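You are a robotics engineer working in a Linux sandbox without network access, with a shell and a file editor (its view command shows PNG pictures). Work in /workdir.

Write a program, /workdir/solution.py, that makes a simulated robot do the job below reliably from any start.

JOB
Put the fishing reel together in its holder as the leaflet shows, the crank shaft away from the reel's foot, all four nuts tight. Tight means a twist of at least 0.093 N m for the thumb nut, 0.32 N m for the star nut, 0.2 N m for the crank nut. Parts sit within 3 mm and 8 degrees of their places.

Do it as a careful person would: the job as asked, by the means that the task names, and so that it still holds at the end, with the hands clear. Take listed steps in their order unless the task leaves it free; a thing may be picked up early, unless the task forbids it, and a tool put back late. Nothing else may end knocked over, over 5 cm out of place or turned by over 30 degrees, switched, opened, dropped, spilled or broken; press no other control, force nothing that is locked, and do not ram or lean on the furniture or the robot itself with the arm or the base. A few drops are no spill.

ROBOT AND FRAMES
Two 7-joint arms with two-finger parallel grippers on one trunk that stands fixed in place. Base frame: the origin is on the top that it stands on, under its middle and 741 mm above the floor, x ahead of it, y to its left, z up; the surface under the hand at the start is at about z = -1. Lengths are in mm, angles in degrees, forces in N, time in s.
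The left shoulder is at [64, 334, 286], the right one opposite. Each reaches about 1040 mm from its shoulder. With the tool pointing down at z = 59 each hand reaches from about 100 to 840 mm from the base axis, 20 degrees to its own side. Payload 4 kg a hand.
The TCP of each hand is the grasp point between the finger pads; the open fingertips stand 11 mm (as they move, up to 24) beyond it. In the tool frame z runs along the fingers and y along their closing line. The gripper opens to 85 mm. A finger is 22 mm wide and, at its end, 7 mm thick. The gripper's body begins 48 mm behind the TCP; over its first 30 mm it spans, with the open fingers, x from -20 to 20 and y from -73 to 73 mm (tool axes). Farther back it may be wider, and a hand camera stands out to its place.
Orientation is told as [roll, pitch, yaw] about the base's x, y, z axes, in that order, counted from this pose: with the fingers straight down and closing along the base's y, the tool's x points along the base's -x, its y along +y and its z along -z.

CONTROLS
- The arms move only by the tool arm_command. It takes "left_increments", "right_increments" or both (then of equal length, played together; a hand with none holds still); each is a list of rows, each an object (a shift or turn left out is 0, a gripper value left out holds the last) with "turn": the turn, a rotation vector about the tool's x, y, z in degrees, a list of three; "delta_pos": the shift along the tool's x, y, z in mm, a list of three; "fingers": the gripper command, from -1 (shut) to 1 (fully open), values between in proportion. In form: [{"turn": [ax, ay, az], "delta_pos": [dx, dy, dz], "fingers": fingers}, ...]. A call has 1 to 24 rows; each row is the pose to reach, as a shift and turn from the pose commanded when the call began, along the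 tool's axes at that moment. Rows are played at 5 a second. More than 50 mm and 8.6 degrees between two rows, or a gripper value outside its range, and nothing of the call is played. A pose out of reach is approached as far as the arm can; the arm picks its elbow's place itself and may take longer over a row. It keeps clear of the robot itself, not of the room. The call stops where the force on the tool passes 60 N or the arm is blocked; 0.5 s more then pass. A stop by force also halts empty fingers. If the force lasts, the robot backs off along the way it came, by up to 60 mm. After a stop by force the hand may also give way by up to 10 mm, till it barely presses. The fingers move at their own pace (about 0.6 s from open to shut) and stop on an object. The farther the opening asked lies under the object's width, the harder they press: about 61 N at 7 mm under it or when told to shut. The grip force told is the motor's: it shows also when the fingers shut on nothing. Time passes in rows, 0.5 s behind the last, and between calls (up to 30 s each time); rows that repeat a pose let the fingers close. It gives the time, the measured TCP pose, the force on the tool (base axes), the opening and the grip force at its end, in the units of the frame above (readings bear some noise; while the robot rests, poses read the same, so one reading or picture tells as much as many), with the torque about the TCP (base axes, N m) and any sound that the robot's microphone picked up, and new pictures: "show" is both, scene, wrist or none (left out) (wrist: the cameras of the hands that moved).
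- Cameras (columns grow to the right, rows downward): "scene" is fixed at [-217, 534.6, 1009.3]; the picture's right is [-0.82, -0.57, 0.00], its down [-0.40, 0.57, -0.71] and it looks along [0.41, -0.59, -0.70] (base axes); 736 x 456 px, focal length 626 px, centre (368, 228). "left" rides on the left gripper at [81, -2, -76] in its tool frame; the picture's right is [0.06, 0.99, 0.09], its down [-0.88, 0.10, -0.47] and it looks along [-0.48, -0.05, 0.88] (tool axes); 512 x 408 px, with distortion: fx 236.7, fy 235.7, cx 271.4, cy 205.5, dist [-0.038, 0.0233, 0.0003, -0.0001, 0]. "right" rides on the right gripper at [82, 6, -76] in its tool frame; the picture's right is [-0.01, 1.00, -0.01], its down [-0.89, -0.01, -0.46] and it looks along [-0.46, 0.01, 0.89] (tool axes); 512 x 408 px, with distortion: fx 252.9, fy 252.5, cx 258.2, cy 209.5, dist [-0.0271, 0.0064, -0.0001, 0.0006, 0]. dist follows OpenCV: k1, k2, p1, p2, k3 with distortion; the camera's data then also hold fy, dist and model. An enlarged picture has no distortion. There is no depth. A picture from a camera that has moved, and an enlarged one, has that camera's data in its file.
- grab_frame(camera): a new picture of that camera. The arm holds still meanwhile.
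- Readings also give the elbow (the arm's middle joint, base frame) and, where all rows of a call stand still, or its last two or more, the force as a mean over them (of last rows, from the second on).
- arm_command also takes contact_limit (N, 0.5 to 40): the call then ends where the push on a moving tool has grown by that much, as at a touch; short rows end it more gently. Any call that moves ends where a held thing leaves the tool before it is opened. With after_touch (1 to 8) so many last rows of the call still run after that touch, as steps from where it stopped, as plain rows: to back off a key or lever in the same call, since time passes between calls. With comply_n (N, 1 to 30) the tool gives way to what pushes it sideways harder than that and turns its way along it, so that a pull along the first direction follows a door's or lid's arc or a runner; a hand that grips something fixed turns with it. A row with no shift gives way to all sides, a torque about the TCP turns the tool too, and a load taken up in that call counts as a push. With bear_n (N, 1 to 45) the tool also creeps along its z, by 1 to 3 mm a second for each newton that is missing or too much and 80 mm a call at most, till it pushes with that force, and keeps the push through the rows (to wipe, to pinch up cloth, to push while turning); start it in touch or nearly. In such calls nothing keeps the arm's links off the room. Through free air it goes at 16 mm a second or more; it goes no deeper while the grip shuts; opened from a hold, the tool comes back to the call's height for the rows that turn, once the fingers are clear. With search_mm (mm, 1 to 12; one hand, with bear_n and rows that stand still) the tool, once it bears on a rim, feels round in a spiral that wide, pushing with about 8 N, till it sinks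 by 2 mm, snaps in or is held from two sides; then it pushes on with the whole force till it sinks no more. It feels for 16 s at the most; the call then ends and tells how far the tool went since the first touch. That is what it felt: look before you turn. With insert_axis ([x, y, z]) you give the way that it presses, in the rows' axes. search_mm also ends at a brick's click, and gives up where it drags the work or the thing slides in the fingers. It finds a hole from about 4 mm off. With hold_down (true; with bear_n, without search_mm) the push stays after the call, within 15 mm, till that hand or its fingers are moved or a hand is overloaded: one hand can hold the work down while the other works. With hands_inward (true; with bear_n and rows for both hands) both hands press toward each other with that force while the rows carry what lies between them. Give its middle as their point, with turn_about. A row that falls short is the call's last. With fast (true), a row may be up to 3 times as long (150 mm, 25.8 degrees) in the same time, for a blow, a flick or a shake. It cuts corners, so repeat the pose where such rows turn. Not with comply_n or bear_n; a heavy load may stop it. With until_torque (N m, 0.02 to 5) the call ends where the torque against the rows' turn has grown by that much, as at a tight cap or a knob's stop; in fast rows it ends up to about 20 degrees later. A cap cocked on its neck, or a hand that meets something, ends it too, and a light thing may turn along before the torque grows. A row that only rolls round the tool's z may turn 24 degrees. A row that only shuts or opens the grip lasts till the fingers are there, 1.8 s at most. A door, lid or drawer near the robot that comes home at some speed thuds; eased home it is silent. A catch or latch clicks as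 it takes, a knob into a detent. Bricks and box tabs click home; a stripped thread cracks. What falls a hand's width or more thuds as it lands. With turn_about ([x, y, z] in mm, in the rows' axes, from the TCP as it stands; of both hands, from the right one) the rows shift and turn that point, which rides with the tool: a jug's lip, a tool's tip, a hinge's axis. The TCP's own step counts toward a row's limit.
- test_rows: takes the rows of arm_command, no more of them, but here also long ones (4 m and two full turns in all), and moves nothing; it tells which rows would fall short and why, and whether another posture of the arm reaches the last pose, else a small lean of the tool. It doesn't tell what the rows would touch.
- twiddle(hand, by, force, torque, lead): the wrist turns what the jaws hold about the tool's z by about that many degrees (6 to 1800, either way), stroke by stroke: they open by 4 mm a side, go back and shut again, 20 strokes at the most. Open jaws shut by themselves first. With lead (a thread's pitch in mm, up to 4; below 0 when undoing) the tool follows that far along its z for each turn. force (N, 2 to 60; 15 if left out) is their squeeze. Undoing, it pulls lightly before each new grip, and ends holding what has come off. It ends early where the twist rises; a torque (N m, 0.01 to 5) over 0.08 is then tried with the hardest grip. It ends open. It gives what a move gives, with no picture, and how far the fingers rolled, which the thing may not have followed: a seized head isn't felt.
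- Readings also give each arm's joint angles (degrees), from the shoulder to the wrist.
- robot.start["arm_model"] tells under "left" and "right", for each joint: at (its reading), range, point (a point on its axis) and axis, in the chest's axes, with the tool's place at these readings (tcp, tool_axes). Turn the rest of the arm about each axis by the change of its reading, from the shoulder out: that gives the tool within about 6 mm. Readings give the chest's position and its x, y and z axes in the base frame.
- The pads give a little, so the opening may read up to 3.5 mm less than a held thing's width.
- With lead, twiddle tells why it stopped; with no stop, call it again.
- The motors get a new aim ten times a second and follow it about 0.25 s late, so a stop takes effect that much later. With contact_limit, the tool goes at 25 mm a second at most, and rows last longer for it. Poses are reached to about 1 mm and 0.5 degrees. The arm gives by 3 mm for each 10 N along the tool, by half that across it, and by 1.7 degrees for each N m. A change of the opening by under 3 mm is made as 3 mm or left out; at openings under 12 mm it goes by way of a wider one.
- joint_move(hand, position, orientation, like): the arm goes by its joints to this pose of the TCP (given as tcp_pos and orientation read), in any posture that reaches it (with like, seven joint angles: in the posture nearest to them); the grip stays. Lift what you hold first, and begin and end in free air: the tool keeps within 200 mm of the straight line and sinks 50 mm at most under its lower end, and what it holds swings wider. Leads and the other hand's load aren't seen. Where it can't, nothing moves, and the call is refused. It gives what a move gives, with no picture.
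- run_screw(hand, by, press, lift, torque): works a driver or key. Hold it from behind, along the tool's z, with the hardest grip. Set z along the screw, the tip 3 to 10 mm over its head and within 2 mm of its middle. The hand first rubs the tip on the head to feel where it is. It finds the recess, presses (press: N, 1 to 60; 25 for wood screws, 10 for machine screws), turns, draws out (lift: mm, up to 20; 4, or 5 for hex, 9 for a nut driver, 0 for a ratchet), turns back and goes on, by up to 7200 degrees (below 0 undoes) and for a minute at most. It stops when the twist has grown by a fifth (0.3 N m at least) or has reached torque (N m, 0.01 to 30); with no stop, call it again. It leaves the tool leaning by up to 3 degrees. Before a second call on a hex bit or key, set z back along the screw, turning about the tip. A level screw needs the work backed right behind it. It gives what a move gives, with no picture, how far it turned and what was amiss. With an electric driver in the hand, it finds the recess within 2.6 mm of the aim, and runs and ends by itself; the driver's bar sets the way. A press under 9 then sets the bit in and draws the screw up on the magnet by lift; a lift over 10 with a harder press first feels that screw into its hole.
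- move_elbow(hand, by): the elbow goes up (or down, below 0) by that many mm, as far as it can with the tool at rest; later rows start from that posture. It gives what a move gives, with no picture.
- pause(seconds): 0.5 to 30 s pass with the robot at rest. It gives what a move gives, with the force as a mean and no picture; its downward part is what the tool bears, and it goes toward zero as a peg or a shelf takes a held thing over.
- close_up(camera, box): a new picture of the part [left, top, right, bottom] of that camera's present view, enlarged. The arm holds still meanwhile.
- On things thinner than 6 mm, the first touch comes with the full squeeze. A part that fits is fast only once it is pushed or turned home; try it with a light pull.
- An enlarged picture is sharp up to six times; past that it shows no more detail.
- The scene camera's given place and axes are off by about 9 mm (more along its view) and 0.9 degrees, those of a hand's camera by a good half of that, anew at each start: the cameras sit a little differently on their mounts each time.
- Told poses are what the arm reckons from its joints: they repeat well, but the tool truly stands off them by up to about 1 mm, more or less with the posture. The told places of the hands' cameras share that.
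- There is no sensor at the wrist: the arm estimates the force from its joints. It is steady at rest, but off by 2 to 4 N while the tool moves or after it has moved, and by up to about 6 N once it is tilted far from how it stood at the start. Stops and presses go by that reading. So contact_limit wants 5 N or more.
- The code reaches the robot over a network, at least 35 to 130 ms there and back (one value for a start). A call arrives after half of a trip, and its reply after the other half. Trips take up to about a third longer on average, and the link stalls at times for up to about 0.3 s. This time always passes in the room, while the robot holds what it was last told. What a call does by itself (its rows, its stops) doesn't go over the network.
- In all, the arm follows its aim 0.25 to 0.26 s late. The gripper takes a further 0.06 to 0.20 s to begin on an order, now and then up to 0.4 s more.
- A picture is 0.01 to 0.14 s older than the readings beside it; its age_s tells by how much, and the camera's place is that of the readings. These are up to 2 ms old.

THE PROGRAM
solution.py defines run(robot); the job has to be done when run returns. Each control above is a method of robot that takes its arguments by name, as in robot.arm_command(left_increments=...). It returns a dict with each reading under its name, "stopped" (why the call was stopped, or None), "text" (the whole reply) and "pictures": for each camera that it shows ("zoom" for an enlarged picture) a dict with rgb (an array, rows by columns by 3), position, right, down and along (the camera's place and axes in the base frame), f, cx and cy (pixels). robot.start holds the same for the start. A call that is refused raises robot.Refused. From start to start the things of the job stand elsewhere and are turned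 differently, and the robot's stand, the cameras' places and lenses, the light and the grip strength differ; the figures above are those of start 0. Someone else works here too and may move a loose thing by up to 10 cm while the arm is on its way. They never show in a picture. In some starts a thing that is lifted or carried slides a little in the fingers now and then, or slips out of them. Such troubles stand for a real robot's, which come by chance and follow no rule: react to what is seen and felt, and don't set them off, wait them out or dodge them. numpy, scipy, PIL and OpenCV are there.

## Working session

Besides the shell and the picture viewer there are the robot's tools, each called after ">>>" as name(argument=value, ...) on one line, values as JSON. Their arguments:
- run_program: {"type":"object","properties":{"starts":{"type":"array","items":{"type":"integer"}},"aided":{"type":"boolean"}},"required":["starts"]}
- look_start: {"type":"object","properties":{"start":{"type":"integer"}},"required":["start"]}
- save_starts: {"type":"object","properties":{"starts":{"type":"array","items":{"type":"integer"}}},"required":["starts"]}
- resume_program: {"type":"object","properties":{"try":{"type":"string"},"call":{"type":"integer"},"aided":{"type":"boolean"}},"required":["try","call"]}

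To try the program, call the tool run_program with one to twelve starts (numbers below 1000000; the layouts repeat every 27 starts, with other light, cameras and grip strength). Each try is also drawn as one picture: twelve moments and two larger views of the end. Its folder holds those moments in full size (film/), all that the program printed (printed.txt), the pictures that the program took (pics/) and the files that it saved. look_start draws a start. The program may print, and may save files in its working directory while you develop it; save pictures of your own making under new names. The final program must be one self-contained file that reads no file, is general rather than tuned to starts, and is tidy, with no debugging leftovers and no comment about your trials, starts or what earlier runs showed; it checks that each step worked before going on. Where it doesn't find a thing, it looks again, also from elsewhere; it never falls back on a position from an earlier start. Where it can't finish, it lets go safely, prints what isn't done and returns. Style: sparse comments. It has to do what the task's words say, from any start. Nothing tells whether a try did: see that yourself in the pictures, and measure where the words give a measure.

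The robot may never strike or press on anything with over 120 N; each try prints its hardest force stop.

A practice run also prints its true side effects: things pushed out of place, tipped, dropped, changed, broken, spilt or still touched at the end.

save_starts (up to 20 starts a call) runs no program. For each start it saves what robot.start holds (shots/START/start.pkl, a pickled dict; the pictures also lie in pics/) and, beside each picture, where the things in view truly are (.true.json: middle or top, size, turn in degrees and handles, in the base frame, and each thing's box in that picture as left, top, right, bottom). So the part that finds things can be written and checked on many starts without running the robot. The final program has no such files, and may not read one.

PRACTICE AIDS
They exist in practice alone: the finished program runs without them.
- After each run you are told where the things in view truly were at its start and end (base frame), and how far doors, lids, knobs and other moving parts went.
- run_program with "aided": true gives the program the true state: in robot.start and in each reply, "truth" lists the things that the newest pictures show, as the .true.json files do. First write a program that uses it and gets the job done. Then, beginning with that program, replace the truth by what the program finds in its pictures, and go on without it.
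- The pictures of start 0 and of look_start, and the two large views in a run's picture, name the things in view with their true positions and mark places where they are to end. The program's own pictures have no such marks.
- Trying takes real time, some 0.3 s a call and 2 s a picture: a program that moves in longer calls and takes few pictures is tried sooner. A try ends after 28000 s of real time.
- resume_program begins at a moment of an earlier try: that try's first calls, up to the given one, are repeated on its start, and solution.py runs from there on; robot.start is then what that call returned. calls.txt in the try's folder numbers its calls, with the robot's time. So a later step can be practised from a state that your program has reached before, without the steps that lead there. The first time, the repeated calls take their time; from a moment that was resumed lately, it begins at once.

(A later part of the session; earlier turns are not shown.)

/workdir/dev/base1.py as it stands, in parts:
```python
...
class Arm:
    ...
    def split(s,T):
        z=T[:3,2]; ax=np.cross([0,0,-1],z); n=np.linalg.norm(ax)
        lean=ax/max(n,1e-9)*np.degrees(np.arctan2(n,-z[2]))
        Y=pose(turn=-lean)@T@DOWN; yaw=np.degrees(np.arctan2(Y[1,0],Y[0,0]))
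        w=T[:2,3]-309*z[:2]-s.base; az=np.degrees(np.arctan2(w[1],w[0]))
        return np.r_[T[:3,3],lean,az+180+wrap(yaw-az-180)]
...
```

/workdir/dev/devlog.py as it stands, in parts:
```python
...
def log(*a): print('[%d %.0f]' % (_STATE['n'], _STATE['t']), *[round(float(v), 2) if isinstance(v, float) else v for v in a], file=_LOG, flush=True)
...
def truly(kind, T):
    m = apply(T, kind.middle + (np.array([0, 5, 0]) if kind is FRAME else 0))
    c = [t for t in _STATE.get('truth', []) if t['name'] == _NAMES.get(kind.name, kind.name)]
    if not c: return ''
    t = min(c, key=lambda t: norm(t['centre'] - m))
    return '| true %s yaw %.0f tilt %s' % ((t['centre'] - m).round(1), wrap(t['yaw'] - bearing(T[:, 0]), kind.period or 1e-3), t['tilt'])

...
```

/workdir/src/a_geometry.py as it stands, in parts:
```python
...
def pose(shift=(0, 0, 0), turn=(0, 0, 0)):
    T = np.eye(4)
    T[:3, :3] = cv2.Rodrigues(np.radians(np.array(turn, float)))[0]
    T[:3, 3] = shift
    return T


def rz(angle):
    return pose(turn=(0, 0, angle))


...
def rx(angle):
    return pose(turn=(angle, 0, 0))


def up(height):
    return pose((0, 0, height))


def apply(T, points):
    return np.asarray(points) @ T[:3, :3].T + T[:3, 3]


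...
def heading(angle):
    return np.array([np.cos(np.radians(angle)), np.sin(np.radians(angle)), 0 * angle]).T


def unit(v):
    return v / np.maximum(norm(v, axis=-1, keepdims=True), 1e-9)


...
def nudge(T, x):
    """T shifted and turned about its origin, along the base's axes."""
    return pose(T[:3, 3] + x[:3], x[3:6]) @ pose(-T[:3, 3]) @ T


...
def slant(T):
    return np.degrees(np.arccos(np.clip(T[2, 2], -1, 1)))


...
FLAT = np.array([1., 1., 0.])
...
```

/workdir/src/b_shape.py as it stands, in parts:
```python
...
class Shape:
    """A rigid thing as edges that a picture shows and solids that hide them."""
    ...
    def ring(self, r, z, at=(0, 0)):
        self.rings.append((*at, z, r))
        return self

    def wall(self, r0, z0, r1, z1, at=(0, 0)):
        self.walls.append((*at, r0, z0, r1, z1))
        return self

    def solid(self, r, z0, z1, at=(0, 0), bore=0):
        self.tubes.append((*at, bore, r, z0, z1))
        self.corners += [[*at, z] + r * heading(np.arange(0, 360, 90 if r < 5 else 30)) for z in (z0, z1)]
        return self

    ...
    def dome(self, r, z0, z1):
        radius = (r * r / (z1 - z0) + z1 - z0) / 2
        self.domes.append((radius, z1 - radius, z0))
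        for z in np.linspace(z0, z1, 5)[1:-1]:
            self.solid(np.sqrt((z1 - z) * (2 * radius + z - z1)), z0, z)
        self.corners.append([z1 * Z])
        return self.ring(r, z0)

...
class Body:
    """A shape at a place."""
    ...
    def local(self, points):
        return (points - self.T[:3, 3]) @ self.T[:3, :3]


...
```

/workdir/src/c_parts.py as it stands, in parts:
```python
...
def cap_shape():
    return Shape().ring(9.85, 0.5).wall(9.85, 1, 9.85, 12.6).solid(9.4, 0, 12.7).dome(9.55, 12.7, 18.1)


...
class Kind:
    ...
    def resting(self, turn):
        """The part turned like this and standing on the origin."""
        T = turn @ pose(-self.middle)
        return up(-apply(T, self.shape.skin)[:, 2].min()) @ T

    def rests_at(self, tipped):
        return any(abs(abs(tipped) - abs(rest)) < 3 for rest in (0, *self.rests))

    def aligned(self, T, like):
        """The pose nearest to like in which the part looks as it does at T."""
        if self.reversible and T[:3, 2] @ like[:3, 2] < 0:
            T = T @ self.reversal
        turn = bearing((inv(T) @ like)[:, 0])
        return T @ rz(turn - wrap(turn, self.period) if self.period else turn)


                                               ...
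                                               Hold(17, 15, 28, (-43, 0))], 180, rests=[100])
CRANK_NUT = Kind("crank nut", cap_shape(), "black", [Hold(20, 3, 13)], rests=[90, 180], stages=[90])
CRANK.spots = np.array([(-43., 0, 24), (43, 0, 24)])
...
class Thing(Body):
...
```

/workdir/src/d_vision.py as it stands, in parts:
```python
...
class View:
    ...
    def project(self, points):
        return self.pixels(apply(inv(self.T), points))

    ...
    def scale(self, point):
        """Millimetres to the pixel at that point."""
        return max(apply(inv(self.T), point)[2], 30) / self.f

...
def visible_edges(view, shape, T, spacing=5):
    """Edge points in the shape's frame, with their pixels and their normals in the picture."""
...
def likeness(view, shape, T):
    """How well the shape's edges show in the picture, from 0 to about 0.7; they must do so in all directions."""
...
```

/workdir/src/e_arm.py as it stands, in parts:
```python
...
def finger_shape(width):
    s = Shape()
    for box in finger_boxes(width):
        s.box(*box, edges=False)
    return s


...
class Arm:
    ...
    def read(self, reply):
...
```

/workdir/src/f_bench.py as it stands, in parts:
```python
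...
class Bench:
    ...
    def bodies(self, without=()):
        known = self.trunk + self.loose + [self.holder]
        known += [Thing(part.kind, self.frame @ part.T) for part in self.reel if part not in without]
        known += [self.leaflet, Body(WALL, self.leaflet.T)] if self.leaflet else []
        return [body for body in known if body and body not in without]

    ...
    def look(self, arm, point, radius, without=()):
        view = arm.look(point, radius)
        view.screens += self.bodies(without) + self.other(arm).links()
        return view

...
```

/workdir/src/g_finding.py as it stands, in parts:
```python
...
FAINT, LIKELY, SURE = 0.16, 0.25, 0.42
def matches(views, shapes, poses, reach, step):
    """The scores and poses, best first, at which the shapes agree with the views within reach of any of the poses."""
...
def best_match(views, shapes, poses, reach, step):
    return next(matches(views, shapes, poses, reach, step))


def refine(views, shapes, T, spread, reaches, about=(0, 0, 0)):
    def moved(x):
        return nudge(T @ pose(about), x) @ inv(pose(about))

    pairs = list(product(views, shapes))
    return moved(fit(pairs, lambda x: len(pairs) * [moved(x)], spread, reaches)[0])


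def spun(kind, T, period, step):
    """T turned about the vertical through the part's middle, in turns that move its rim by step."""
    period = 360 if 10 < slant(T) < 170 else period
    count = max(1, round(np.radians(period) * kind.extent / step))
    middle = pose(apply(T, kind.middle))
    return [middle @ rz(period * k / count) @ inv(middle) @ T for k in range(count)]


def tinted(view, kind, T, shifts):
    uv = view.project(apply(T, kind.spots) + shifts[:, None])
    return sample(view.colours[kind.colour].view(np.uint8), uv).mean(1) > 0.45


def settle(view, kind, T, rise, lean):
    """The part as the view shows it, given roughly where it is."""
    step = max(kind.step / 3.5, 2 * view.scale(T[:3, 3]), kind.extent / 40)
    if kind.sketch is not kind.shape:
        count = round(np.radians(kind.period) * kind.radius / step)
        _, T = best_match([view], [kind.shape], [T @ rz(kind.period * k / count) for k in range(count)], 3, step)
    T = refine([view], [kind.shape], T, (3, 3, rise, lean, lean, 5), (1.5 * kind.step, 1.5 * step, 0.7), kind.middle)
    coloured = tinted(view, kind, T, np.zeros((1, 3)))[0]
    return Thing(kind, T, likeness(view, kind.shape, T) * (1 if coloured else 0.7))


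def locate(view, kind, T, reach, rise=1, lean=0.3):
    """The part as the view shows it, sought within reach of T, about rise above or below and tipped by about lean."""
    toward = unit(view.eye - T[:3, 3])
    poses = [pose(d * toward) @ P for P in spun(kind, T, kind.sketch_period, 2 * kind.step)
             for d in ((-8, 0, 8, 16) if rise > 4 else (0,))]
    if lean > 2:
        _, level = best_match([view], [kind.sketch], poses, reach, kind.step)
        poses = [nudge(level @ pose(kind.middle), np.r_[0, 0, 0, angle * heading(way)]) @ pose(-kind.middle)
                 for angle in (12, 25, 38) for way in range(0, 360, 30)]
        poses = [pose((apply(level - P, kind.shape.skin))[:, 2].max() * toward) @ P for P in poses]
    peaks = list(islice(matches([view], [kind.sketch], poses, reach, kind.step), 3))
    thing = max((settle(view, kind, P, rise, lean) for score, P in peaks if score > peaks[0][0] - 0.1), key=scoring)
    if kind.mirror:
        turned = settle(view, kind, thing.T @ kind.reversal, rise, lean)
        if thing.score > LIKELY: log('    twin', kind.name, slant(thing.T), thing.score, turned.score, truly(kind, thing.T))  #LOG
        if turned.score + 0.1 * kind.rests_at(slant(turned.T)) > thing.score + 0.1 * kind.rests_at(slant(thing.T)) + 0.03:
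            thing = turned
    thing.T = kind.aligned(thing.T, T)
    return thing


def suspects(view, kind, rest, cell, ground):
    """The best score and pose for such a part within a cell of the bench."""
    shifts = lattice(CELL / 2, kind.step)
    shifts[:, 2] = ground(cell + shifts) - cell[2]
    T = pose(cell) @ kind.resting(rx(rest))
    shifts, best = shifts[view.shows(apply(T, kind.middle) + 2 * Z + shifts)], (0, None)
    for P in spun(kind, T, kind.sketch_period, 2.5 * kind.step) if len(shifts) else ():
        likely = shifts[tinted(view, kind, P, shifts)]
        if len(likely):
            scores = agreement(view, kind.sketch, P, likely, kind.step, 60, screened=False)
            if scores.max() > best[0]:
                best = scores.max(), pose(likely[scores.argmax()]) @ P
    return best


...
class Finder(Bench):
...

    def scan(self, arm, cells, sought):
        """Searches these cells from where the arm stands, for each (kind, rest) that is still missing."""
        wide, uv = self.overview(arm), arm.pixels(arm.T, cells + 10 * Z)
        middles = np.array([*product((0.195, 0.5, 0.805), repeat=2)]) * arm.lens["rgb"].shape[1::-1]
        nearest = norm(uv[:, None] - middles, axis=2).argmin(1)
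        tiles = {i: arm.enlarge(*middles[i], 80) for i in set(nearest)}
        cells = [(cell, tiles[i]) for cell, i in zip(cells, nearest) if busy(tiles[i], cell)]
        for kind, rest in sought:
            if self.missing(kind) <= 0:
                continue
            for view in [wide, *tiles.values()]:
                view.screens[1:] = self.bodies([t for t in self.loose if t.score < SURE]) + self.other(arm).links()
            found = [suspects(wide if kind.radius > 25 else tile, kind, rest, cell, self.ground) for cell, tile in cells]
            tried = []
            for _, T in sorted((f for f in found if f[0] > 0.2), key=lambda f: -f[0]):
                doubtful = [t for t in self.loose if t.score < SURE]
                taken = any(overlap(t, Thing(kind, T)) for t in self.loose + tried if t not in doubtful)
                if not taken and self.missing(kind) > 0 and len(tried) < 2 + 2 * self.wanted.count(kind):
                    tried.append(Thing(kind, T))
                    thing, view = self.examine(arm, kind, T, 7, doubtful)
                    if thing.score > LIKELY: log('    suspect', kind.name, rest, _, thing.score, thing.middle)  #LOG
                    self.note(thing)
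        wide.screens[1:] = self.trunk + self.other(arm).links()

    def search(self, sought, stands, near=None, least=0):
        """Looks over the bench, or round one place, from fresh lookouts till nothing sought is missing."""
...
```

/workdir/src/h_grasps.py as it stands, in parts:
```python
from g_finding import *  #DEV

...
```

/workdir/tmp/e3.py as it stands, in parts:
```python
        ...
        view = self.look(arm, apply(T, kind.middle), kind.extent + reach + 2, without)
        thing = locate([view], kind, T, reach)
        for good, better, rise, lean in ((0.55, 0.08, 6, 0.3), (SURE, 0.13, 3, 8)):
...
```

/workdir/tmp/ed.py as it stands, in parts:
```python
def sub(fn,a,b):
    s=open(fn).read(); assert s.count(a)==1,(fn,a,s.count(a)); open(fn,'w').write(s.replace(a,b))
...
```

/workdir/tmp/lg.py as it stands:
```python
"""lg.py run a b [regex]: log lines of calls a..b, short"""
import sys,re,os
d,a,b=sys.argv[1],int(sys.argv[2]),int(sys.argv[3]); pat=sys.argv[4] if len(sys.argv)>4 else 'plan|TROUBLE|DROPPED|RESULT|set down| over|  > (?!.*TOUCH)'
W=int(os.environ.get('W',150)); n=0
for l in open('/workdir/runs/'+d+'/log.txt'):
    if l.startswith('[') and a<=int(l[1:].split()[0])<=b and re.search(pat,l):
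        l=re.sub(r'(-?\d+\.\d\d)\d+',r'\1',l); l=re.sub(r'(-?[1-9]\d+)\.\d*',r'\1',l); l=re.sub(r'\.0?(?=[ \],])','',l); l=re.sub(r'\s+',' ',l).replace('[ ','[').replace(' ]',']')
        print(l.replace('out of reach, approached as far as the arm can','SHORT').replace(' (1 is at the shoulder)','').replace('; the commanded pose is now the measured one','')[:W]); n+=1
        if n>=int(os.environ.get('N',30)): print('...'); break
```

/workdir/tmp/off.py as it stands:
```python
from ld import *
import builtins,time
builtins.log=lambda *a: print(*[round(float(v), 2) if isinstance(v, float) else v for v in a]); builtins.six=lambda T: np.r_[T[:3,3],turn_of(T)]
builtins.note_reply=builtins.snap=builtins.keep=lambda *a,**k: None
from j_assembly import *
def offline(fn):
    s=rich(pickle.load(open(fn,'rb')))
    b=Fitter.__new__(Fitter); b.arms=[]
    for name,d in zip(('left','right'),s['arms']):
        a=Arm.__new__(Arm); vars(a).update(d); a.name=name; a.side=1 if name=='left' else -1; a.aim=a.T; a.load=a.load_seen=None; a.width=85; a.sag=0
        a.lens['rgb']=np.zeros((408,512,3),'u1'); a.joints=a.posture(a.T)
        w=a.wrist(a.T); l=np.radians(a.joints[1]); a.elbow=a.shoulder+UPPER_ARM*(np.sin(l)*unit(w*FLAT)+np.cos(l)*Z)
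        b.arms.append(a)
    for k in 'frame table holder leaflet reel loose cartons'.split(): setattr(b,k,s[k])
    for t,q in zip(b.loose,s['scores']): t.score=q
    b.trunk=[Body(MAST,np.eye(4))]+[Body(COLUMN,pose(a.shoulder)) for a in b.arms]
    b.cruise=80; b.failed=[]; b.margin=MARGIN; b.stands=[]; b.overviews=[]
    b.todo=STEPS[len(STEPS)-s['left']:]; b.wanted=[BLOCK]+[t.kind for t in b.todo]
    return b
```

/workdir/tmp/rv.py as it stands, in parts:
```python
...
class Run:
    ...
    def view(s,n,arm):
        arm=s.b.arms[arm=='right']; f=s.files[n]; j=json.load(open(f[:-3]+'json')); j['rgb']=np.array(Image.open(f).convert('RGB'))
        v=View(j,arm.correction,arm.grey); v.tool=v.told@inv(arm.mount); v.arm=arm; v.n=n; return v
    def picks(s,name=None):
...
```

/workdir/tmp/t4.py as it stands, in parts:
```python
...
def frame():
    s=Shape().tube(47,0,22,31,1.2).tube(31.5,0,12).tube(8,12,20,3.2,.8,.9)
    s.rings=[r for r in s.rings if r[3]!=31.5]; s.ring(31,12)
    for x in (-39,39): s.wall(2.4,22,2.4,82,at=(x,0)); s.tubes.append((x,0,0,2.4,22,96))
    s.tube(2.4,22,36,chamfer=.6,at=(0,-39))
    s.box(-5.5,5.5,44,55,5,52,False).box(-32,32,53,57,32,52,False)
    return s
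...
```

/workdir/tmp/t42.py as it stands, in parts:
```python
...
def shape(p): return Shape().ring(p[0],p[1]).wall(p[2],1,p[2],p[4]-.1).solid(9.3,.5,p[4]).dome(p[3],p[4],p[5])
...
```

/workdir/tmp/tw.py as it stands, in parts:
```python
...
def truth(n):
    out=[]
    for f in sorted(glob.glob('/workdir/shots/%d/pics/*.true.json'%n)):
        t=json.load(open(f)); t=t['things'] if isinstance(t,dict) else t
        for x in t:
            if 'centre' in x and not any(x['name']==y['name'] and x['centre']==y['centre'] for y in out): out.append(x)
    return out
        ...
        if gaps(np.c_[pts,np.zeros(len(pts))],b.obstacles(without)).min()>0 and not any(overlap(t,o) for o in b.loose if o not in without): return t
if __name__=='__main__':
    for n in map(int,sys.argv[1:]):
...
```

View /workdir/tmp/o.png

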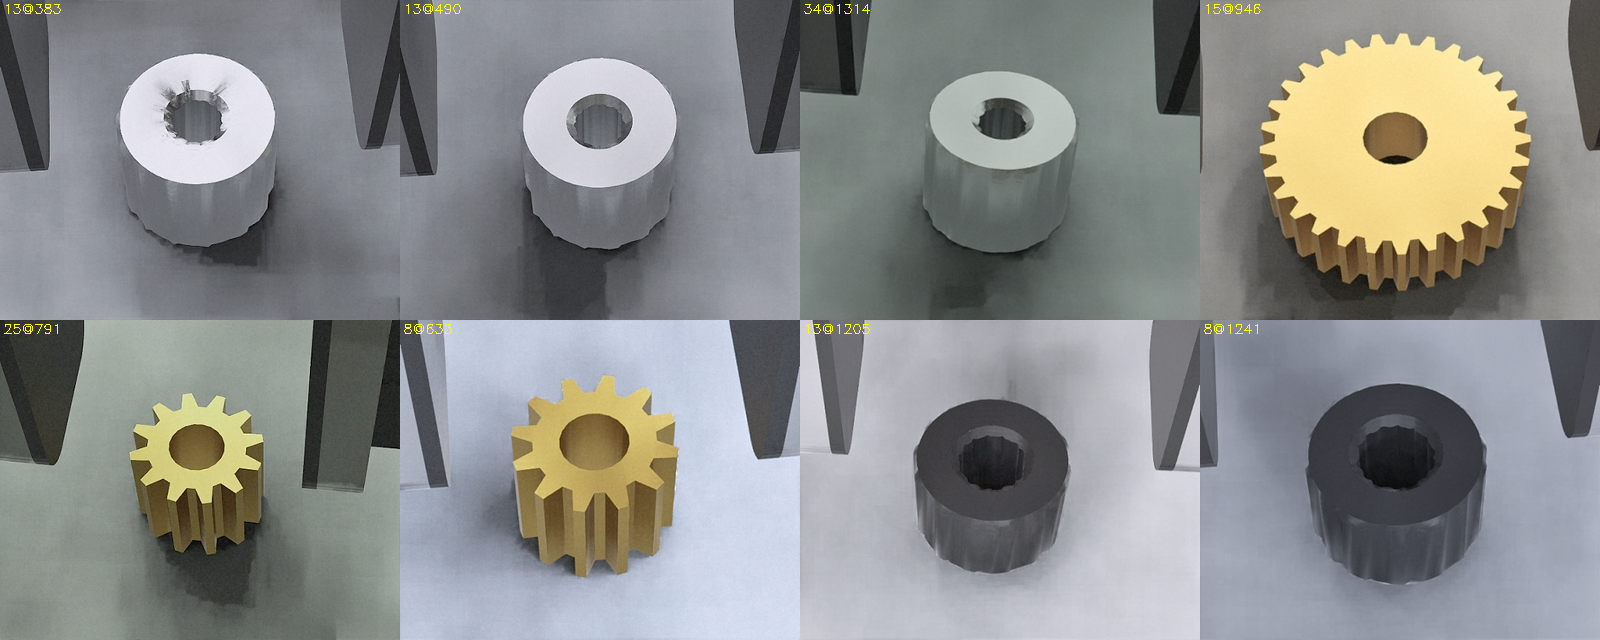

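```bash
cd /workdir/tmp && cat ed.py && python3 - <<'E'
from ed import *
sub('c_parts','''    return Shape().ring(9.85, 0.5).wall(9.85, 1, 9.85, 12.6).solid(9.4, 0, 12.7).dome(9.55, 12.7, 18.1)
''','''    s = Shape().ring(9.6, 0.2).ring(5.1, 0).ring(4.25, 0.85).wall(9.85, 1, 9.85, 12.6)
    return s.solid(9.3, 0, 12.7, bore=5).solid(9.4, 0.9, 12.7, bore=4.25).dome(9.55, 12.7, 18.1)
''')
E
cat > hv.py <<'E'
"""labelled hover views of the drop runs"""
from rv import *
import ast
builtins.truly=lambda *a:''
NAMES = {'pillar': 'spacer pillar', 'spool': 'line spool', 'crank': 'double crank'}
def hovers(run,name=None):
    r=Run(run); truth=[]; out=[]; cur=None
    for l in r.lines:
        if not l.startswith('['): continue
        n=int(l[1:].split()[0])
        m=re.search(r'TRUE ([a-z ]+) \[([^\]]*)\] yaw (\S+) tilt (\S+)',l)
        if m: truth.append((m[1],np.array(m[2].split(),float),float(m[4])))
        m=re.search(r'DROPPED ([a-z ]+) (\[.*\]) \[',l)
        if m:
            for c,t in ast.literal_eval(m[2]): truth.append((NAMES.get(m[1],m[1]),np.array(c,float),t))
        m=re.search(r' plan (\w+) ([a-z ]+) \[([^\]]*)\] slant (\S+)',l)
        if m: cur=dict(kind=KINDS[m[2]],arm=m[1],middle=np.array(m[3].split(),float),slant=float(m[4]),run=r,name=run[9:])
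        if ' hover' in l and cur and name in (None,cur['kind'].name):
            c=[t for t in truth if t[0]==NAMES.get(cur['kind'].name,cur['kind'].name) and norm(t[1]-cur['middle'])<18]
            cur.update(n=n,true=c[-1] if c else None); out.append(cur)
        if ' over' in l and cur and 'n' in cur:
            m=re.search(r'tilt (\d+)',l); cur['over']=n
            if m: cur['true']=(0,cur['true'][1] if cur['true'] else cur['middle'],float(m[1]))
    return out
def shot(h,key='n'):
    v=h['run'].view(h[key],h['arm']); v.screens=[Body(finger_shape(45 if h['kind'].radius<17 else 56),v.tool)]; return v
RUNS=['025_start%d'%s for s in (7,34,15,25,6,8,10,13)]
E
cat > t53.py <<'E'
from hv import *
import sys
builtins.log=lambda *a:None
for name in sys.argv[1:]:
  for run in RUNS:
    for h in hovers(run,name):
        if not h['true']: continue
        v=shot(h); k=h['kind']; res=[]; t0=time.time()
        c=h['true'][1]*FLAT+h['run'].b.table*Z
        for rest in (0,*k.rests):
            t=locate(v,k,pose(c)@k.resting(rx(rest)),8); res.append(t.score)
        tr=h['true'][2]; best=(0,*k.rests)[np.argmax(res)]
        print(name,h['name'],h['n'],'true',tr,'plan',round(h['slant']),np.array(res),'' if abs(abs(best)-tr)<20 else 'WRONG', 'z',round(h['true'][1][2]-c[2]))
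E
python3 t53.py "crank nut" | cut -c11-
```

```text
def sub(fn,a,b):
    s=open(fn).read(); assert s.count(a)==1,(fn,a,s.count(a)); open(fn,'w').write(s.replace(a,b))
def between(fn,a,b,new):
    s=open(fn).read(); i=s.index(a); j=s.index(b,i) if b else len(s); open(fn,'w').write(s[:i]+new+s[j:])
7 407 true 0.0 plan 0 [0.54 0.45 0.49]  z 9
7 444 true 0.0 plan 0 [0.47 0.39 0.49] WRONG z 9
7 472 true 0.0 plan 0 [0.46 0.4  0.49] WRONG z 9
7 496 true 0.0 plan 0 [0.45 0.43 0.5 ] WRONG z 9
34 710 true 0.0 plan 0 [0.54 0.44 0.48]  z 8
34 750 true 0.0 plan 0 [0.46 0.45 0.51] WRONG z 8
34 807 true 53 plan 27 [0.15 0.4  0.23] WRONG z 12
34 810 true 53 plan 27 [0.16 0.45 0.19] WRONG z 12
34 813 true 53 plan 27 [0.17 0.48 0.24] WRONG z 12
34 816 true 53 plan 48 [0.14 0.29 0.11] WRONG z 12
34 840 true 53 plan 48 [0.36 0.24 0.52] WRONG z 12
34 843 true 53.0 plan 48 [0.29 0.23 0.49] WRONG z 12
34 878 true 0.0 plan 0 [0.49 0.42 0.48]  z 8
34 935 true 0.0 plan 0 [0.52 0.5  0.44]  z 8
34 970 true 0.0 plan 0 [0.42 0.43 0.45] WRONG z 8
15 1332 true 0.0 plan 0 [0.54 0.35 0.46]  z 9
15 1381 true 0 plan 151 [0.5  0.42 0.5 ]  z 9
15 1410 true 0 plan 151 [0.41 0.28 0.26]  z 9
15 1438 true 0 plan 151 [0.49 0.43 0.45]  z 9
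15 1441 true 0.0 plan 151 [0.48 0.38 0.52] WRONG z 9
15 1493 true 0.0 plan 0 [0.42 0.39 0.43] WRONG z 9
15 1498 true 0.0 plan 27 [0.54 0.59 0.51] WRONG z 9
15 1522 true 0.0 plan 0 [0.48 0.41 0.46]  z 9
25 1113 true 0.0 plan 0 [0.49 0.44 0.46]  z 9
25 1168 true 90.0 plan 90 [0.36 0.53 0.31]  z 10
25 1209 true 90.0 plan 90 [0.28 0.56 0.3 ]  z 10
25 1230 true 90.0 plan 90 [0.34 0.62 0.36]  z 10
25 1251 true 90.0 plan 89 [0.3  0.58 0.31]  z 10
25 1272 true 90.0 plan 89 [0.31 0.61 0.34]  z 10
25 1293 true 90.0 plan 89 [0.28 0.57 0.32]  z 10
25 1314 true 90.0 plan 89 [0.36 0.64 0.34]  z 10
25 1335 true 90.0 plan 89 [0.27 0.57 0.31]  z 10
25 1356 true 90.0 plan 89 [0.34 0.6  0.33]  z 10
25 1377 true 90.0 plan 89 [0.29 0.57 0.31]  z 10
6 1256 true 0.0 plan 0 [0.51 0.32 0.46]  z 9
6 1324 true 90.0 plan 90 [0.26 0.58 0.31]  z 10
6 1350 true 90.0 plan 90 [0.31 0.54 0.32]  z 9
6 1360 true 90.0 plan 90 [0.36 0.52 0.47]  z 9
6 1366 true 90.0 plan 90 [0.29 0.54 0.32]  z 9
6 1393 true 0.0 plan 0 [0.46 0.35 0.48] WRONG z 8
6 1434 true 0.0 plan 0 [0.47 0.39 0.47] WRONG z 8
8 1200 true 0.0 plan 0 [0.53 0.39 0.38]  z 9
8 1239 true 178.0 plan 0 [0.61 0.39 0.57] WRONG z 9
8 1273 true 0.0 plan 0 [0.61 0.37 0.46]  z 9
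10 903 true 0.0 plan 0 [0.47 0.32 0.38]  z 9
10 996 true 90.0 plan 90 [0.27 0.57 0.24]  z 10
10 1016 true 90.0 plan 90 [0.31 0.51 0.32]  z 10
10 1047 true 0.0 plan 0 [0.46 0.31 0.43]  z 9
10 1121 true 90.0 plan 180 [0.31 0.57 0.38]  z 10
10 1129 true 90.0 plan 162 [0.3  0.51 0.39]  z 10
10 1132 true 90.0 plan 162 [0.39 0.49 0.44]  z 10
10 1137 true 90.0 plan 162 [0.29 0.43 0.38]  z 10
10 1140 true 90.0 plan 162 [0.39 0.5  0.45]  z 10
10 1148 true 90.0 plan 162 [0.37 0.52 0.4 ]  z 10
10 1172 true 90.0 plan 162 [0.28 0.56 0.36]  z 10
10 1196 true 90.0 plan 136 [0.3  0.55 0.38]  z 10
10 1217 true 90.0 plan 156 [0.33 0.54 0.37]  z 10
10 1243 true 90.0 plan 20 [0.3  0.25 0.23] WRONG z 10
13 1045 true 0.0 plan 0 [0.61 0.53 0.5 ]  z 9
13 1088 true 0.0 plan 0 [0.58 0.37 0.36]  z 9
13 1147 true 0.0 plan 0 [0.6  0.36 0.41]  z 9
13 1196 true 179 plan 0 [0.62 0.38 0.61] WRONG z 9
13 1203 true 179.0 plan 0 [0.64 0.41 0.61] WRONG z 9Traceback (most recent call last):
  File "<stdin>", line 2, in <module>
  File "/workdir/tmp/ed.py", line 2, in sub
    s=open(fn).read(); assert s.count(a)==1,(fn,a,s.count(a)); open(fn,'w').write(s.replace(a,b))
      ~~~~^^^^
FileNotFoundError: [Errno 2] No such file or directory: 'c_parts'
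```

```bash
cd /workdir/tmp && cat > ed.py <<'E'
def _p(fn): return fn if '.' in fn else '/workdir/src/%s.py'%fn
def sub(fn,a,b):
    fn=_p(fn); s=open(fn).read(); assert s.count(a)==1,(fn,a,s.count(a)); open(fn,'w').write(s.replace(a,b))
def between(fn,a,b,new):
    fn=_p(fn); s=open(fn).read(); i=s.index(a); j=s.index(b,i) if b else len(s); open(fn,'w').write(s[:i]+new+s[j:])
E
python3 - <<'E'
from ed import *
sub('c_parts','''    return Shape().ring(9.85, 0.5).wall(9.85, 1, 9.85, 12.6).solid(9.4, 0, 12.7).dome(9.55, 12.7, 18.1)
''','''    s = Shape().ring(9.6, 0.2).ring(5.1, 0).ring(4.25, 0.85).wall(9.85, 1, 9.85, 12.6)
    return s.solid(9.3, 0, 12.7, bore=5).solid(9.4, 0.9, 12.7, bore=4.25).dome(9.55, 12.7, 18.1)
''')
E
cat > t54.py <<'E'
from hv import *
import sys
builtins.log=lambda *a:None
def tile(v,items,label,w=260):
    c=v.project(items[0].middle); h=int(1.5*items[0].kind.extent/v.scale(items[0].middle)); k=w/(2*h)
    M=np.array([[k,0,w/2-k*c[0]],[0,k,w/2-k*c[1]]]); im=cv2.warpAffine((255*(v.rgb/255.)**.6).astype('u1'),M,(w,w),flags=cv2.INTER_CUBIC)
    for t,col in zip(items,[(255,0,0),(0,255,0),(0,255,255)]):
        for u in visible_edges(v,t.shape,t.T,8/k)[1]: cv2.circle(im,tuple(int(x) for x in (M@[*u,1])*16),12,col,-1,cv2.LINE_AA,4)
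    im=im[::-1,::-1,::-1].copy(); cv2.putText(im,label,(3,13),0,.45,(0,255,255),1); return im
def sheet(ims,cols):
    while len(ims)%cols: ims.append(ims[0]*0)
    cv2.imwrite('/workdir/tmp/o.png',np.vstack([np.hstack(ims[i:i+cols]) for i in range(0,len(ims),cols)]))
if __name__=='__main__':
  ims=[]
  for a in sys.argv[1:]:
    s,n=a.split('@'); h=[h for h in hovers('025_start'+s) if h['n']==int(n)][0]; v=shot(h); k=h['kind']
    c=h['true'][1]*FLAT+h['run'].b.table*Z
    t=locate(v,k,pose(c)@k.resting(rx(h['true'][2])),8)
    ims.append(tile(v,[t],'%s %d %.2f'%(a,h['true'][2],t.score)))
  sheet(ims,6)
E
python3 t54.py 7@444 34@750 34@807 34@840 15@1381 15@1498 25@1168 6@1360 10@1121 10@1137 8@1239 13@1196
```

```text
(no output)
```

View /workdir/tmp/o.png

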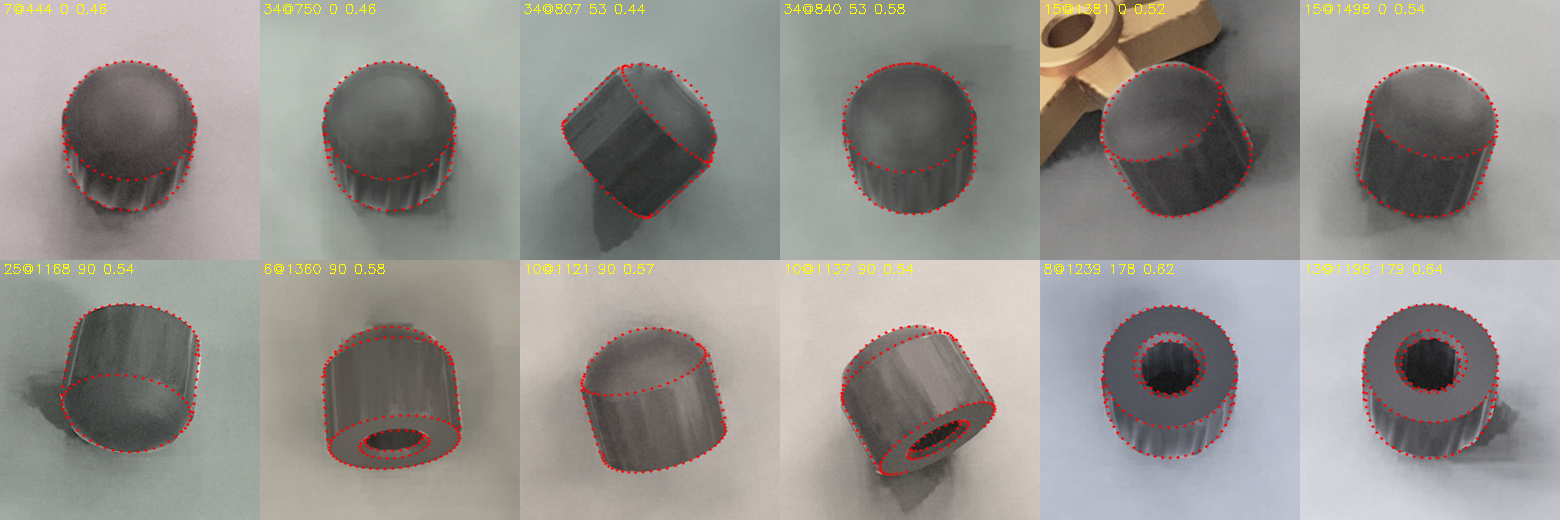

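```bash
cd /workdir && N=7 python3 tmp/lg.py 025_start25 1140 1260 'plan|set down'; N=5 python3 tmp/lg.py 025_start15 590 660 'plan|set down';  N=6 python3 tmp/lg.py 025_start7 0 2000 'plan \w+ crank \['; N=8 python3 tmp/lg.py 025_start7 0 2000 'plan \w+ gear cover'; ls runs/025_start25/state_11*; ls runs/025_start15/state_[56]??.pkl;  ls runs/025_start7/ | grep state | tr '\n' ' '
```

```text
[1149 1242] plan left crank nut [185 -336 3.63] slant 90 spin 106 tilt 78 later -90 open 34 cost 24 relay 
[1184 1304] set down [0.06 0.05 0.3 -0.03 -0.09 0.09] [191 -194 3.63] -90 
[1186 1308] plan right crank nut [200 -199 3.63] slant 90 spin 106 tilt 57 later 0 open 34 cost 10 relay 
[1210 1344] plan left crank nut [188 -207 2.65] slant 89 spin 73 tilt -89 later 89 open 34 cost 21 relay 
[1231 1375] plan right crank nut [194 -210 3.85] slant 89 spin 106 tilt 56 later 0 open 34 cost 10 relay 
[1252 1404] plan left crank nut [188 -207 2.86] slant 89 spin 73 tilt -89 later 89 open 34 cost 21 relay 
[604 719] plan right star nut [248 -631 4.49] slant 179 spin 0 tilt 158 later 179 open 56 cost 35 relay 
[627 762] set down [-0.14 0.59 -0.47 -0.27 0.28 0.07] [117 -532 9.34] 179 
[629 765] plan right star nut [116 -532 3.34] slant 179 spin 0 tilt 158 later 179 open 56 cost 35 relay 
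[646 793] set down [0.34 0.22 -0 -0.06 -0.03 0.09] [117 -532 9.34] 179 
[648 796] plan right star nut [117 -532 3.34] slant 179 spin 0 tilt 158 later 179 open 56 cost 35 relay 
...
[802 1143] plan right crank [432 -511 6.02] slant 0.3 spin 270 tilt -21 later 0 open 31 cost 26 relay 
[835 1203] plan right crank [78 -462 5.89] slant 0 spin 255 tilt -33 later 0 open 31 cost 26 relay 
[853 1234] plan right crank [79 -462 5.89] slant 0 spin 315 tilt -22 later 0 open 31 cost 25 relay 
[875 1267] plan right crank [79 -461 5.89] slant 0 spin 0 tilt -33 later 0 open 32 cost 24 relay 
[897 1298] plan right crank [79 -461 5.89] slant 0 spin 0 tilt -33 later 0 open 32 cost 24 relay 
[915 1325] plan right crank [79 -462 5.89] slant 0 spin 0 tilt -33 later 0 open 32 cost 24 relay 
...
[1013 1469] plan right gear cover [198 -514 4] slant 0.21 spin 180 tilt -12 later 0 open 34 cost 25 relay 
[1036 1504] plan right gear cover [319 -441 3.94] slant 0 spin 240 tilt -12 later 0 open 34 cost 25 relay 
[1058 1535] plan right gear cover [319 -443 3.94] slant 0 spin 300 tilt -12 later 0 open 34 cost 25 relay 
[1086 1564] plan right gear cover [324 -446 4.07] slant 0.19 spin 315 tilt -11 later 0 open 34 cost 25 relay 
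[1110 1599] plan right gear cover [319 -441 3.94] slant 0 spin 15 tilt -12 later 0 open 34 cost 25 relay 
[1139 1632] plan right gear cover [406 -427 3.31] slant 0.09 spin 60 tilt -11 later 0 open 34 cost 24 relay 
[1165 1671] plan right gear cover [319 -442 3.94] slant 0 spin 120 tilt -12 later 0 open 34 cost 25 relay 
[1187 1702] plan right gear cover [319 -441 3.94] slant 0 spin 180 tilt -12 later 0 open 34 cost 25 relay 
...
runs/025_start25/state_1149.pkl
runs/025_start15/state_545.pkl
runs/025_start15/state_604.pkl
state_1013.pkl state_1086.pkl state_1139.pkl state_1369.pkl state_1461.pkl state_1565.pkl state_242.pkl state_291.pkl state_365.pkl state_388.pkl state_467.pkl state_491.pkl state_514.pkl state_591.pkl state_646.pkl state_667.pkl state_711.pkl state_755.pkl state_802.pkl 
```

```bash
cd /workdir/tmp && cat tw.py; wc -l *.py | sort -n | tail -5; head -60 world.py 2>/dev/null
```

```text
"""kinematic mock of whole runs from the truth files"""
from off import *
import json,glob,re
import i_handling,j_assembly,e_arm
np.set_printoptions(precision=1,suppress=True,linewidth=200)
EV=[]
builtins.log=lambda *a: EV.append(' '.join(str(round(float(v),1) if isinstance(v,float) else v) for v in a))
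builtins.truly=lambda *a:''; builtins.checkpoint=lambda *a:None
i_handling.likeness=lambda *a:.6
i_handling.print=j_assembly.print=lambda *a:None
def truth(n):
    out=[]
    for f in sorted(glob.glob('/workdir/shots/%d/pics/*.true.json'%n)):
        t=json.load(open(f)); t=t['things'] if isinstance(t,dict) else t
        for x in t:
            if 'centre' in x and not any(x['name']==y['name'] and x['centre']==y['centre'] for y in out): out.append(x)
    return out
def put(a,T):
    a.T=a.aim=T; a.joints=a.posture(T); w=a.wrist(T); l=np.radians(a.joints[1]); a.elbow=a.shoulder+UPPER_ARM*(np.sin(l)*unit(w*FLAT)+np.cos(l)*Z); a.stopped=None; a.force=0*Z
def play(a,poses,width=None,step=48,**o):
    if width is not None: a.width=width or a.bench.current.hold.width
    if poses: put(a,poses[-1])
    return True
Arm.play=play; Arm.reach=lambda a,T,j: put(a,T) or True
class Mock(Fitter):
    def look(s,*a): return 1
    def examine(s,arm,kind,T,*a): return Thing(kind,T,.6),1
    def pinpoint(s,t,v): return t.T
    def measure_load(s,a): pass
    def measure_reel(s,a): pass
    def recheck(s,*a): return True
    def pick(s,g,v): s.current=g; Fitter.pick(s,g,v)
    def find(s,kind,near=None):
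        if near is not None and len(s.known(kind))<s.wanted.count(kind): s.loose.append(Thing(kind,pose((*near[:2],s.table))@kind.resting(rx(22*(kind is SPOOL))),.6))
        return s.known(kind)
    def insert(s,arm,step,seat):
        s.send(arm,s.frame@up(s.reel_top+14)@seat@inv(arm.load.T)); put(arm,s.frame@up(step.seat)@seat@inv(arm.load.T))
        if step.twist:
            c=arm.coordinates(arm.aim); P=[arm.placed([*c[:6],y]) for y in range(-STROKE,STROKE+11,10)]
            g=gaps(arm.balls(P,step.opening),s.obstacles(s.reel)+s.other(arm).links()).min()
            if g<10 or arm.strain(P[12])>.9: log('SCREW gap',g,gaps(arm.balls(P,step.opening),s.other(arm).links()),s.other(arm).coordinates(s.other(arm).T)[:2])
    def secure(s,arm,step,seat):
        s.release(arm,step.opening); arm.rise(max(s.reel_top,step.seat+step.kind.height)+16+tip(arm.width)-(inv(s.frame)@arm.aim)[2,3]); arm.grip(60)
        return Thing(step.kind,up(step.home)@seat),True
def world(n):
    fs=[f for f in glob.glob('/workdir/runs/0[2-9]*_start*/') if int(f.split('start')[1][:-1])%27==n and glob.glob(f+'state_*')]
    if fs:
        b=offline(min(glob.glob(sorted(fs)[-1]+'state_*'),key=lambda f:int(f.split('_')[-1][:-4]))); b.__class__=Mock
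        for a in b.arms: a.bench=b; put(a,a.T)
        if len(b.todo)==14: return b
    if not any(t['name']=='reel frame' for t in truth(n)): return None
    b=offline('/workdir/runs/022_start7/state_257.pkl'); b.__class__=Mock; b.loose=[]; b.cartons=[]; b.holder=b.leaflet=None; tr=truth(n)
    for t in tr:
        k=kind_of(t); T=true_pose(t)
        if t['name']=='reel frame': b.frame=T; b.table=T[2,3]-16
    for t in tr:
        k=kind_of(t); T=true_pose(t)
        if 'holder' in t['name']: b.holder=Thing(HOLDER,pose((*t['centre'][:2],b.table+16))@rz(t['yaw']))
        elif k is LEAFLET: b.leaflet=Thing(k,T)
        elif 'carton' in t['name']: x,y,_=np.array(t['size'])/2; b.cartons.append(Body(Shape().box(-x,x,-y,y,0,305),pose((*t['centre'][:2],b.table))@rz(t['yaw']))) if not t['tilt'] else 0
        elif k and k is not FRAME:
            if t['tilt']>15: T=pose((*t['centre'][:2],b.table))@rz(t['yaw'])@k.resting(rx(t['tilt']))
            elif abs(T[2,3]-b.table)<2: T[2,3]=b.table
            b.loose.append(Thing(k,T,.6))
    b.holder=b.holder or Thing(HOLDER,b.frame)
    b.leaflet=b.leaflet or Thing(LEAFLET,b.frame@pose((0,330,-16)))
    if b.leaflet.local(b.frame[:3,3])[1]>0: b.leaflet.T=b.leaflet.T@rz(180)
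    for a in b.arms: a.bench=b; put(a,a.placed([a.side*40,300,370,0,0,0,0]))
    b.todo=list(STEPS); b.wanted=[BLOCK]+[t.kind for t in STEPS]
    return b
def free_place(b,kind,rng,near,rest=0,without=()):
    for _ in range(300):
        p=near*FLAT+rng.uniform(0,1)**.5*100*heading(rng.uniform(0,360)); p[2]=b.ground(p[None],without)[0]
        t=Thing(kind,pose(p)@rz(rng.uniform(0,360))@kind.resting(rx(rest)),.6)
        pts=np.vstack([apply(t.T,t.shape.skin),t.middle])+.3*Z
        if gaps(np.c_[pts,np.zeros(len(pts))],b.obstacles(without)).min()>0 and not any(overlap(t,o) for o in b.loose if o not in without): return t
if __name__=='__main__':
    for n in map(int,sys.argv[1:]):
        rng=np.random.default_rng(n); t0=time.time(); EV.clear()
        b=world(n); lack=[]
        if not b: continue
        for k in set(b.wanted):
            while k is not BLOCK and len(b.known(k))<b.wanted.count(k):
                t=free_place(b,k,rng,b.frame[:3,3]+200*heading(rng.uniform(0,360)))
                if t: b.loose.append(t); lack.append(k.name)
        try: b.assemble(b.todo); b.stand_back(); res='ok'
        except Trouble as e: res='FAIL '+str(e)
        print(n,res,round(time.time()-t0),'s; made up',lack,'relays',[re.sub(r' *plan (.)\w+ ([a-z ]+) \[.*tilt (\S+) later (\S+).*cost (\S+) relay',r'\1 \2 t\3 l\4 c\5',e) for e in EV if 'relay' in e],[e.strip()[:60] for e in EV if re.search('TROUBLE|SCREW|tight',e)][:4],flush=True)
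    88 tw.py
    95 e3.py
   115 e8.py
   162 e2.py
  2001 total
```

```bash
cd /workdir/tmp && python3 - <<'E'
from ed import *
between('g_finding','def settle(','def suspects(','''def settle(views, kind, T, rise, lean):
    """The part as the views show it, given roughly where it is."""
    step = max(kind.step / 3.5, 2 * views[0].scale(T[:3, 3]), kind.extent / 40)
    if kind.sketch is not kind.shape:
        count = round(np.radians(kind.period) * kind.radius / step)
        _, T = best_match(views, [kind.shape], [T @ rz(kind.period * k / count) for k in range(count)], 3, step)
    T = refine(views, [kind.shape], T, (3, 3, rise, lean, lean, 5), (1.5 * kind.step, 1.5 * step, 0.7), kind.middle)
    scores = []
    for view in views:
        own = refine([view], [kind.shape], T, (1, 1, 0.3, 0.1, 0.1, 0.1), (1.5, 0.7)) if views[1:] else T
        scores.append(likeness(view, kind.shape, own) * (1 if tinted(view, kind, own, np.zeros((1, 3)))[0] else 0.7))
    return Thing(kind, T, float(np.mean(scores)))


def evidence(views, thing):
    """Rates one pose of a part against others: the more edges it explains, and the steadier it lies, the better."""
    edges = sum(len(thing.shape.edges(thing.local(view.eye), 1)[0]) for view in views)
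    return thing.score * edges ** 0.3 * (1 + 0.15 * thing.kind.rests_at(slant(thing.T)))


def locate(views, kind, T, reach, spin=True, rise=1, lean=0.3):
    """The part as the views show it, sought within reach of T: turned any way round if it may spin,
    about rise above or below, and tipped by about lean."""
    toward = unit(sum(view.eye - T[:3, 3] for view in views))
    poses = [pose(d * toward) @ P for P in (spun(kind, T, kind.sketch_period, 2 * kind.step) if spin else [T])
             for d in ((-8, 0, 8, 16) if rise > 4 else (0,))]
    if lean > 2:
        _, level = best_match(views, [kind.sketch], poses, reach, kind.step)
        poses = [nudge(level @ pose(kind.middle), np.r_[0, 0, 0, angle * heading(way)]) @ pose(-kind.middle)
                 for angle in (12, 25, 38) for way in range(0, 360, 30)]
        poses = [pose((apply(level - P, kind.shape.skin))[:, 2].max() * toward) @ P for P in poses]
    peaks = list(islice(matches(views, [kind.sketch], poses, reach, kind.step), 3))
    thing = max((settle(views, kind, P, rise, lean) for score, P in peaks if score > peaks[0][0] - 0.1), key=scoring)
    if kind.mirror:
        turned = settle(views, kind, thing.T @ kind.reversal, rise, lean)
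        if thing.score > LIKELY: log('    twin', kind.name, slant(thing.T), thing.score, evidence(views, turned) / evidence(views, thing), truly(kind, thing.T))  #LOG
        thing = turned if evidence(views, turned) > 1.06 * evidence(views, thing) else thing
    thing.T = kind.aligned(thing.T, T)
    return thing


''')
between('g_finding','    def examine(','    def scan(','''    def recognise(self, views, kind, T, reach):
        """The part within reach of T; it is taken as turned, raised or tipped only if that fits clearly better."""
        thing = locate(views, kind, T, reach, spin=False)
        for good, better, rise, lean in ((0.6, 0.05, 1, 0.3), (0.55, 0.08, 6, 0.3), (SURE, 0.13, 3, 8)):
            if thing.score < good:
                other = locate(views, kind, T, reach, True, rise, lean)
                if other.score > thing.score + better and apply(other.T, kind.shape.skin)[:, 2].min() > self.table - 4:
                    thing = other
        return thing

    def examine(self, arm, kind, T, reach, without=()):
        view = self.look(arm, apply(T, kind.middle), kind.extent + reach + 2, without)
        return self.recognise([view], kind, T, reach), view

''')
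sub('j_assembly','locate(view, kind','locate([view], kind')
sub('c_parts','rests=[90, 180], stages=[90])','rests=[90, 180], stages=[90],\n                 mirror=9.05)')
E
cat > t55.py <<'E'
from hv import *
builtins.log=lambda *a:None
k=CRANK_NUT; k.mirror=0
R={0:[],90:[],180:[]}
for run in RUNS:
    for h in hovers(run,'crank nut'):
        if not h['true'] or h['true'][2]==53: continue
        v=shot(h); c=h['true'][1]*FLAT+h['run'].b.table*Z; tr=90*round(h['true'][2]/90)
        t=locate([v],k,pose(c)@k.resting(rx(tr)),8); u=settle([v],k,t.T@k.reversal,1,.3)
        R[tr].append(evidence([v],u)/evidence([v],t))
for a,b in R.items(): print(a,np.sort(b))
# cap on the finished reel
out=[]
for d in sorted(glob.glob('/workdir/runs/02[23]_start*')):
    if not glob.glob(d+'/state*'): continue
    r=Run(d.split('/')[-1])
    for p in r.picks('crank nut'):
        for v in p['seen'][:1]:
            b=r.at(v.n); v.screens=[Body(finger_shape(60),v.tool)]+b.bodies(b.loose)
            t=locate([v],k,b.frame@pose((0,-24,114)),1.5); u=settle([v],k,t.T@k.reversal,1,.3); out.append((t.score,evidence([v],u)/evidence([v],t)))
print(np.array(out).T)
E
python3 t55.py
```

```text
0 [0.03 0.1  0.16 0.19 0.21 0.22 0.25 0.26 0.26 0.28 0.28 0.32 0.37 0.39 0.43 0.45 0.47 0.47 0.48 0.49 0.52 0.53 0.6  0.73 0.78 0.81 0.81 0.82]
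90 [0.   0.   0.11 0.11 0.12 0.15 0.16 0.19 0.19 0.2  0.23 0.24 0.24 0.25 0.27 0.28 0.3  0.3  0.31 0.32 0.32 0.32 0.34 0.37 0.45 0.49]
180 [0.29 0.35 0.36]
[[0.58 0.56 0.55 0.54 0.53 0.51 0.6  0.46 0.54 0.47]
 [0.21 0.32 0.2  0.28 0.57 0.17 0.21 0.24 0.3  0.25]]
```

```bash
cd /workdir/tmp && cat > t55.py <<'E'
from hv import *
builtins.log=lambda *a:None
k=CRANK_NUT; k.mirror=0
for m in (9.05,8,7):
  k.reversal=up(2*m)@rx(180)
  R={0:[],90:[],180:[]}; Q={0:[],90:[],180:[]}
  for run in RUNS:
    for h in hovers(run,'crank nut'):
        if not h['true'] or h['true'][2]==53: continue
        v=shot(h); c=h['true'][1]*FLAT+h['run'].b.table*Z; tr=90*round(h['true'][2]/90)
        t=locate([v],k,pose(c)@k.resting(rx(tr)),8); u=settle([v],k,t.T@k.reversal,1,.3); Q[tr].append(evidence([v],u)/evidence([v],t))
        t=locate([v],k,t.T@up(18.1)@rx(180),8,False); u=settle([v],k,t.T@k.reversal,1,.3); R[tr].append(evidence([v],u)/evidence([v],t))
  print(m,'from wrong (min)',[np.sort(b)[:4] for b in R.values()],'from right (max)',[np.sort(b)[-3:] for b in Q.values()])
E
python3 t55.py
```

```text
9.05 from wrong (min) [array([0.11, 0.24, 0.29, 0.3 ]), array([0., 0., 0., 0.]), array([1.18, 1.19, 1.2 ])] from right (max) [array([0.81, 0.81, 0.82]), array([0.37, 0.45, 0.49]), array([0.29, 0.35, 0.36])]
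8 from wrong (min) [array([0.76, 1.15, 1.16, 1.18]), array([0.  , 0.  , 0.  , 0.14]), array([1.18, 1.19, 1.2 ])] from right (max) [array([0.84, 0.84, 0.88]), array([0.75, 0.78, 0.85]), array([0.84, 0.86, 0.88])]
7 from wrong (min) [array([1.21, 1.21, 1.22, 1.23]), array([1.18, 1.24, 1.3 , 1.32]), array([1.17, 1.17, 1.2 ])] from right (max) [array([0.86, 0.88, 0.88]), array([0.77, 0.78, 0.85]), array([0.87, 0.87, 0.88])]
```

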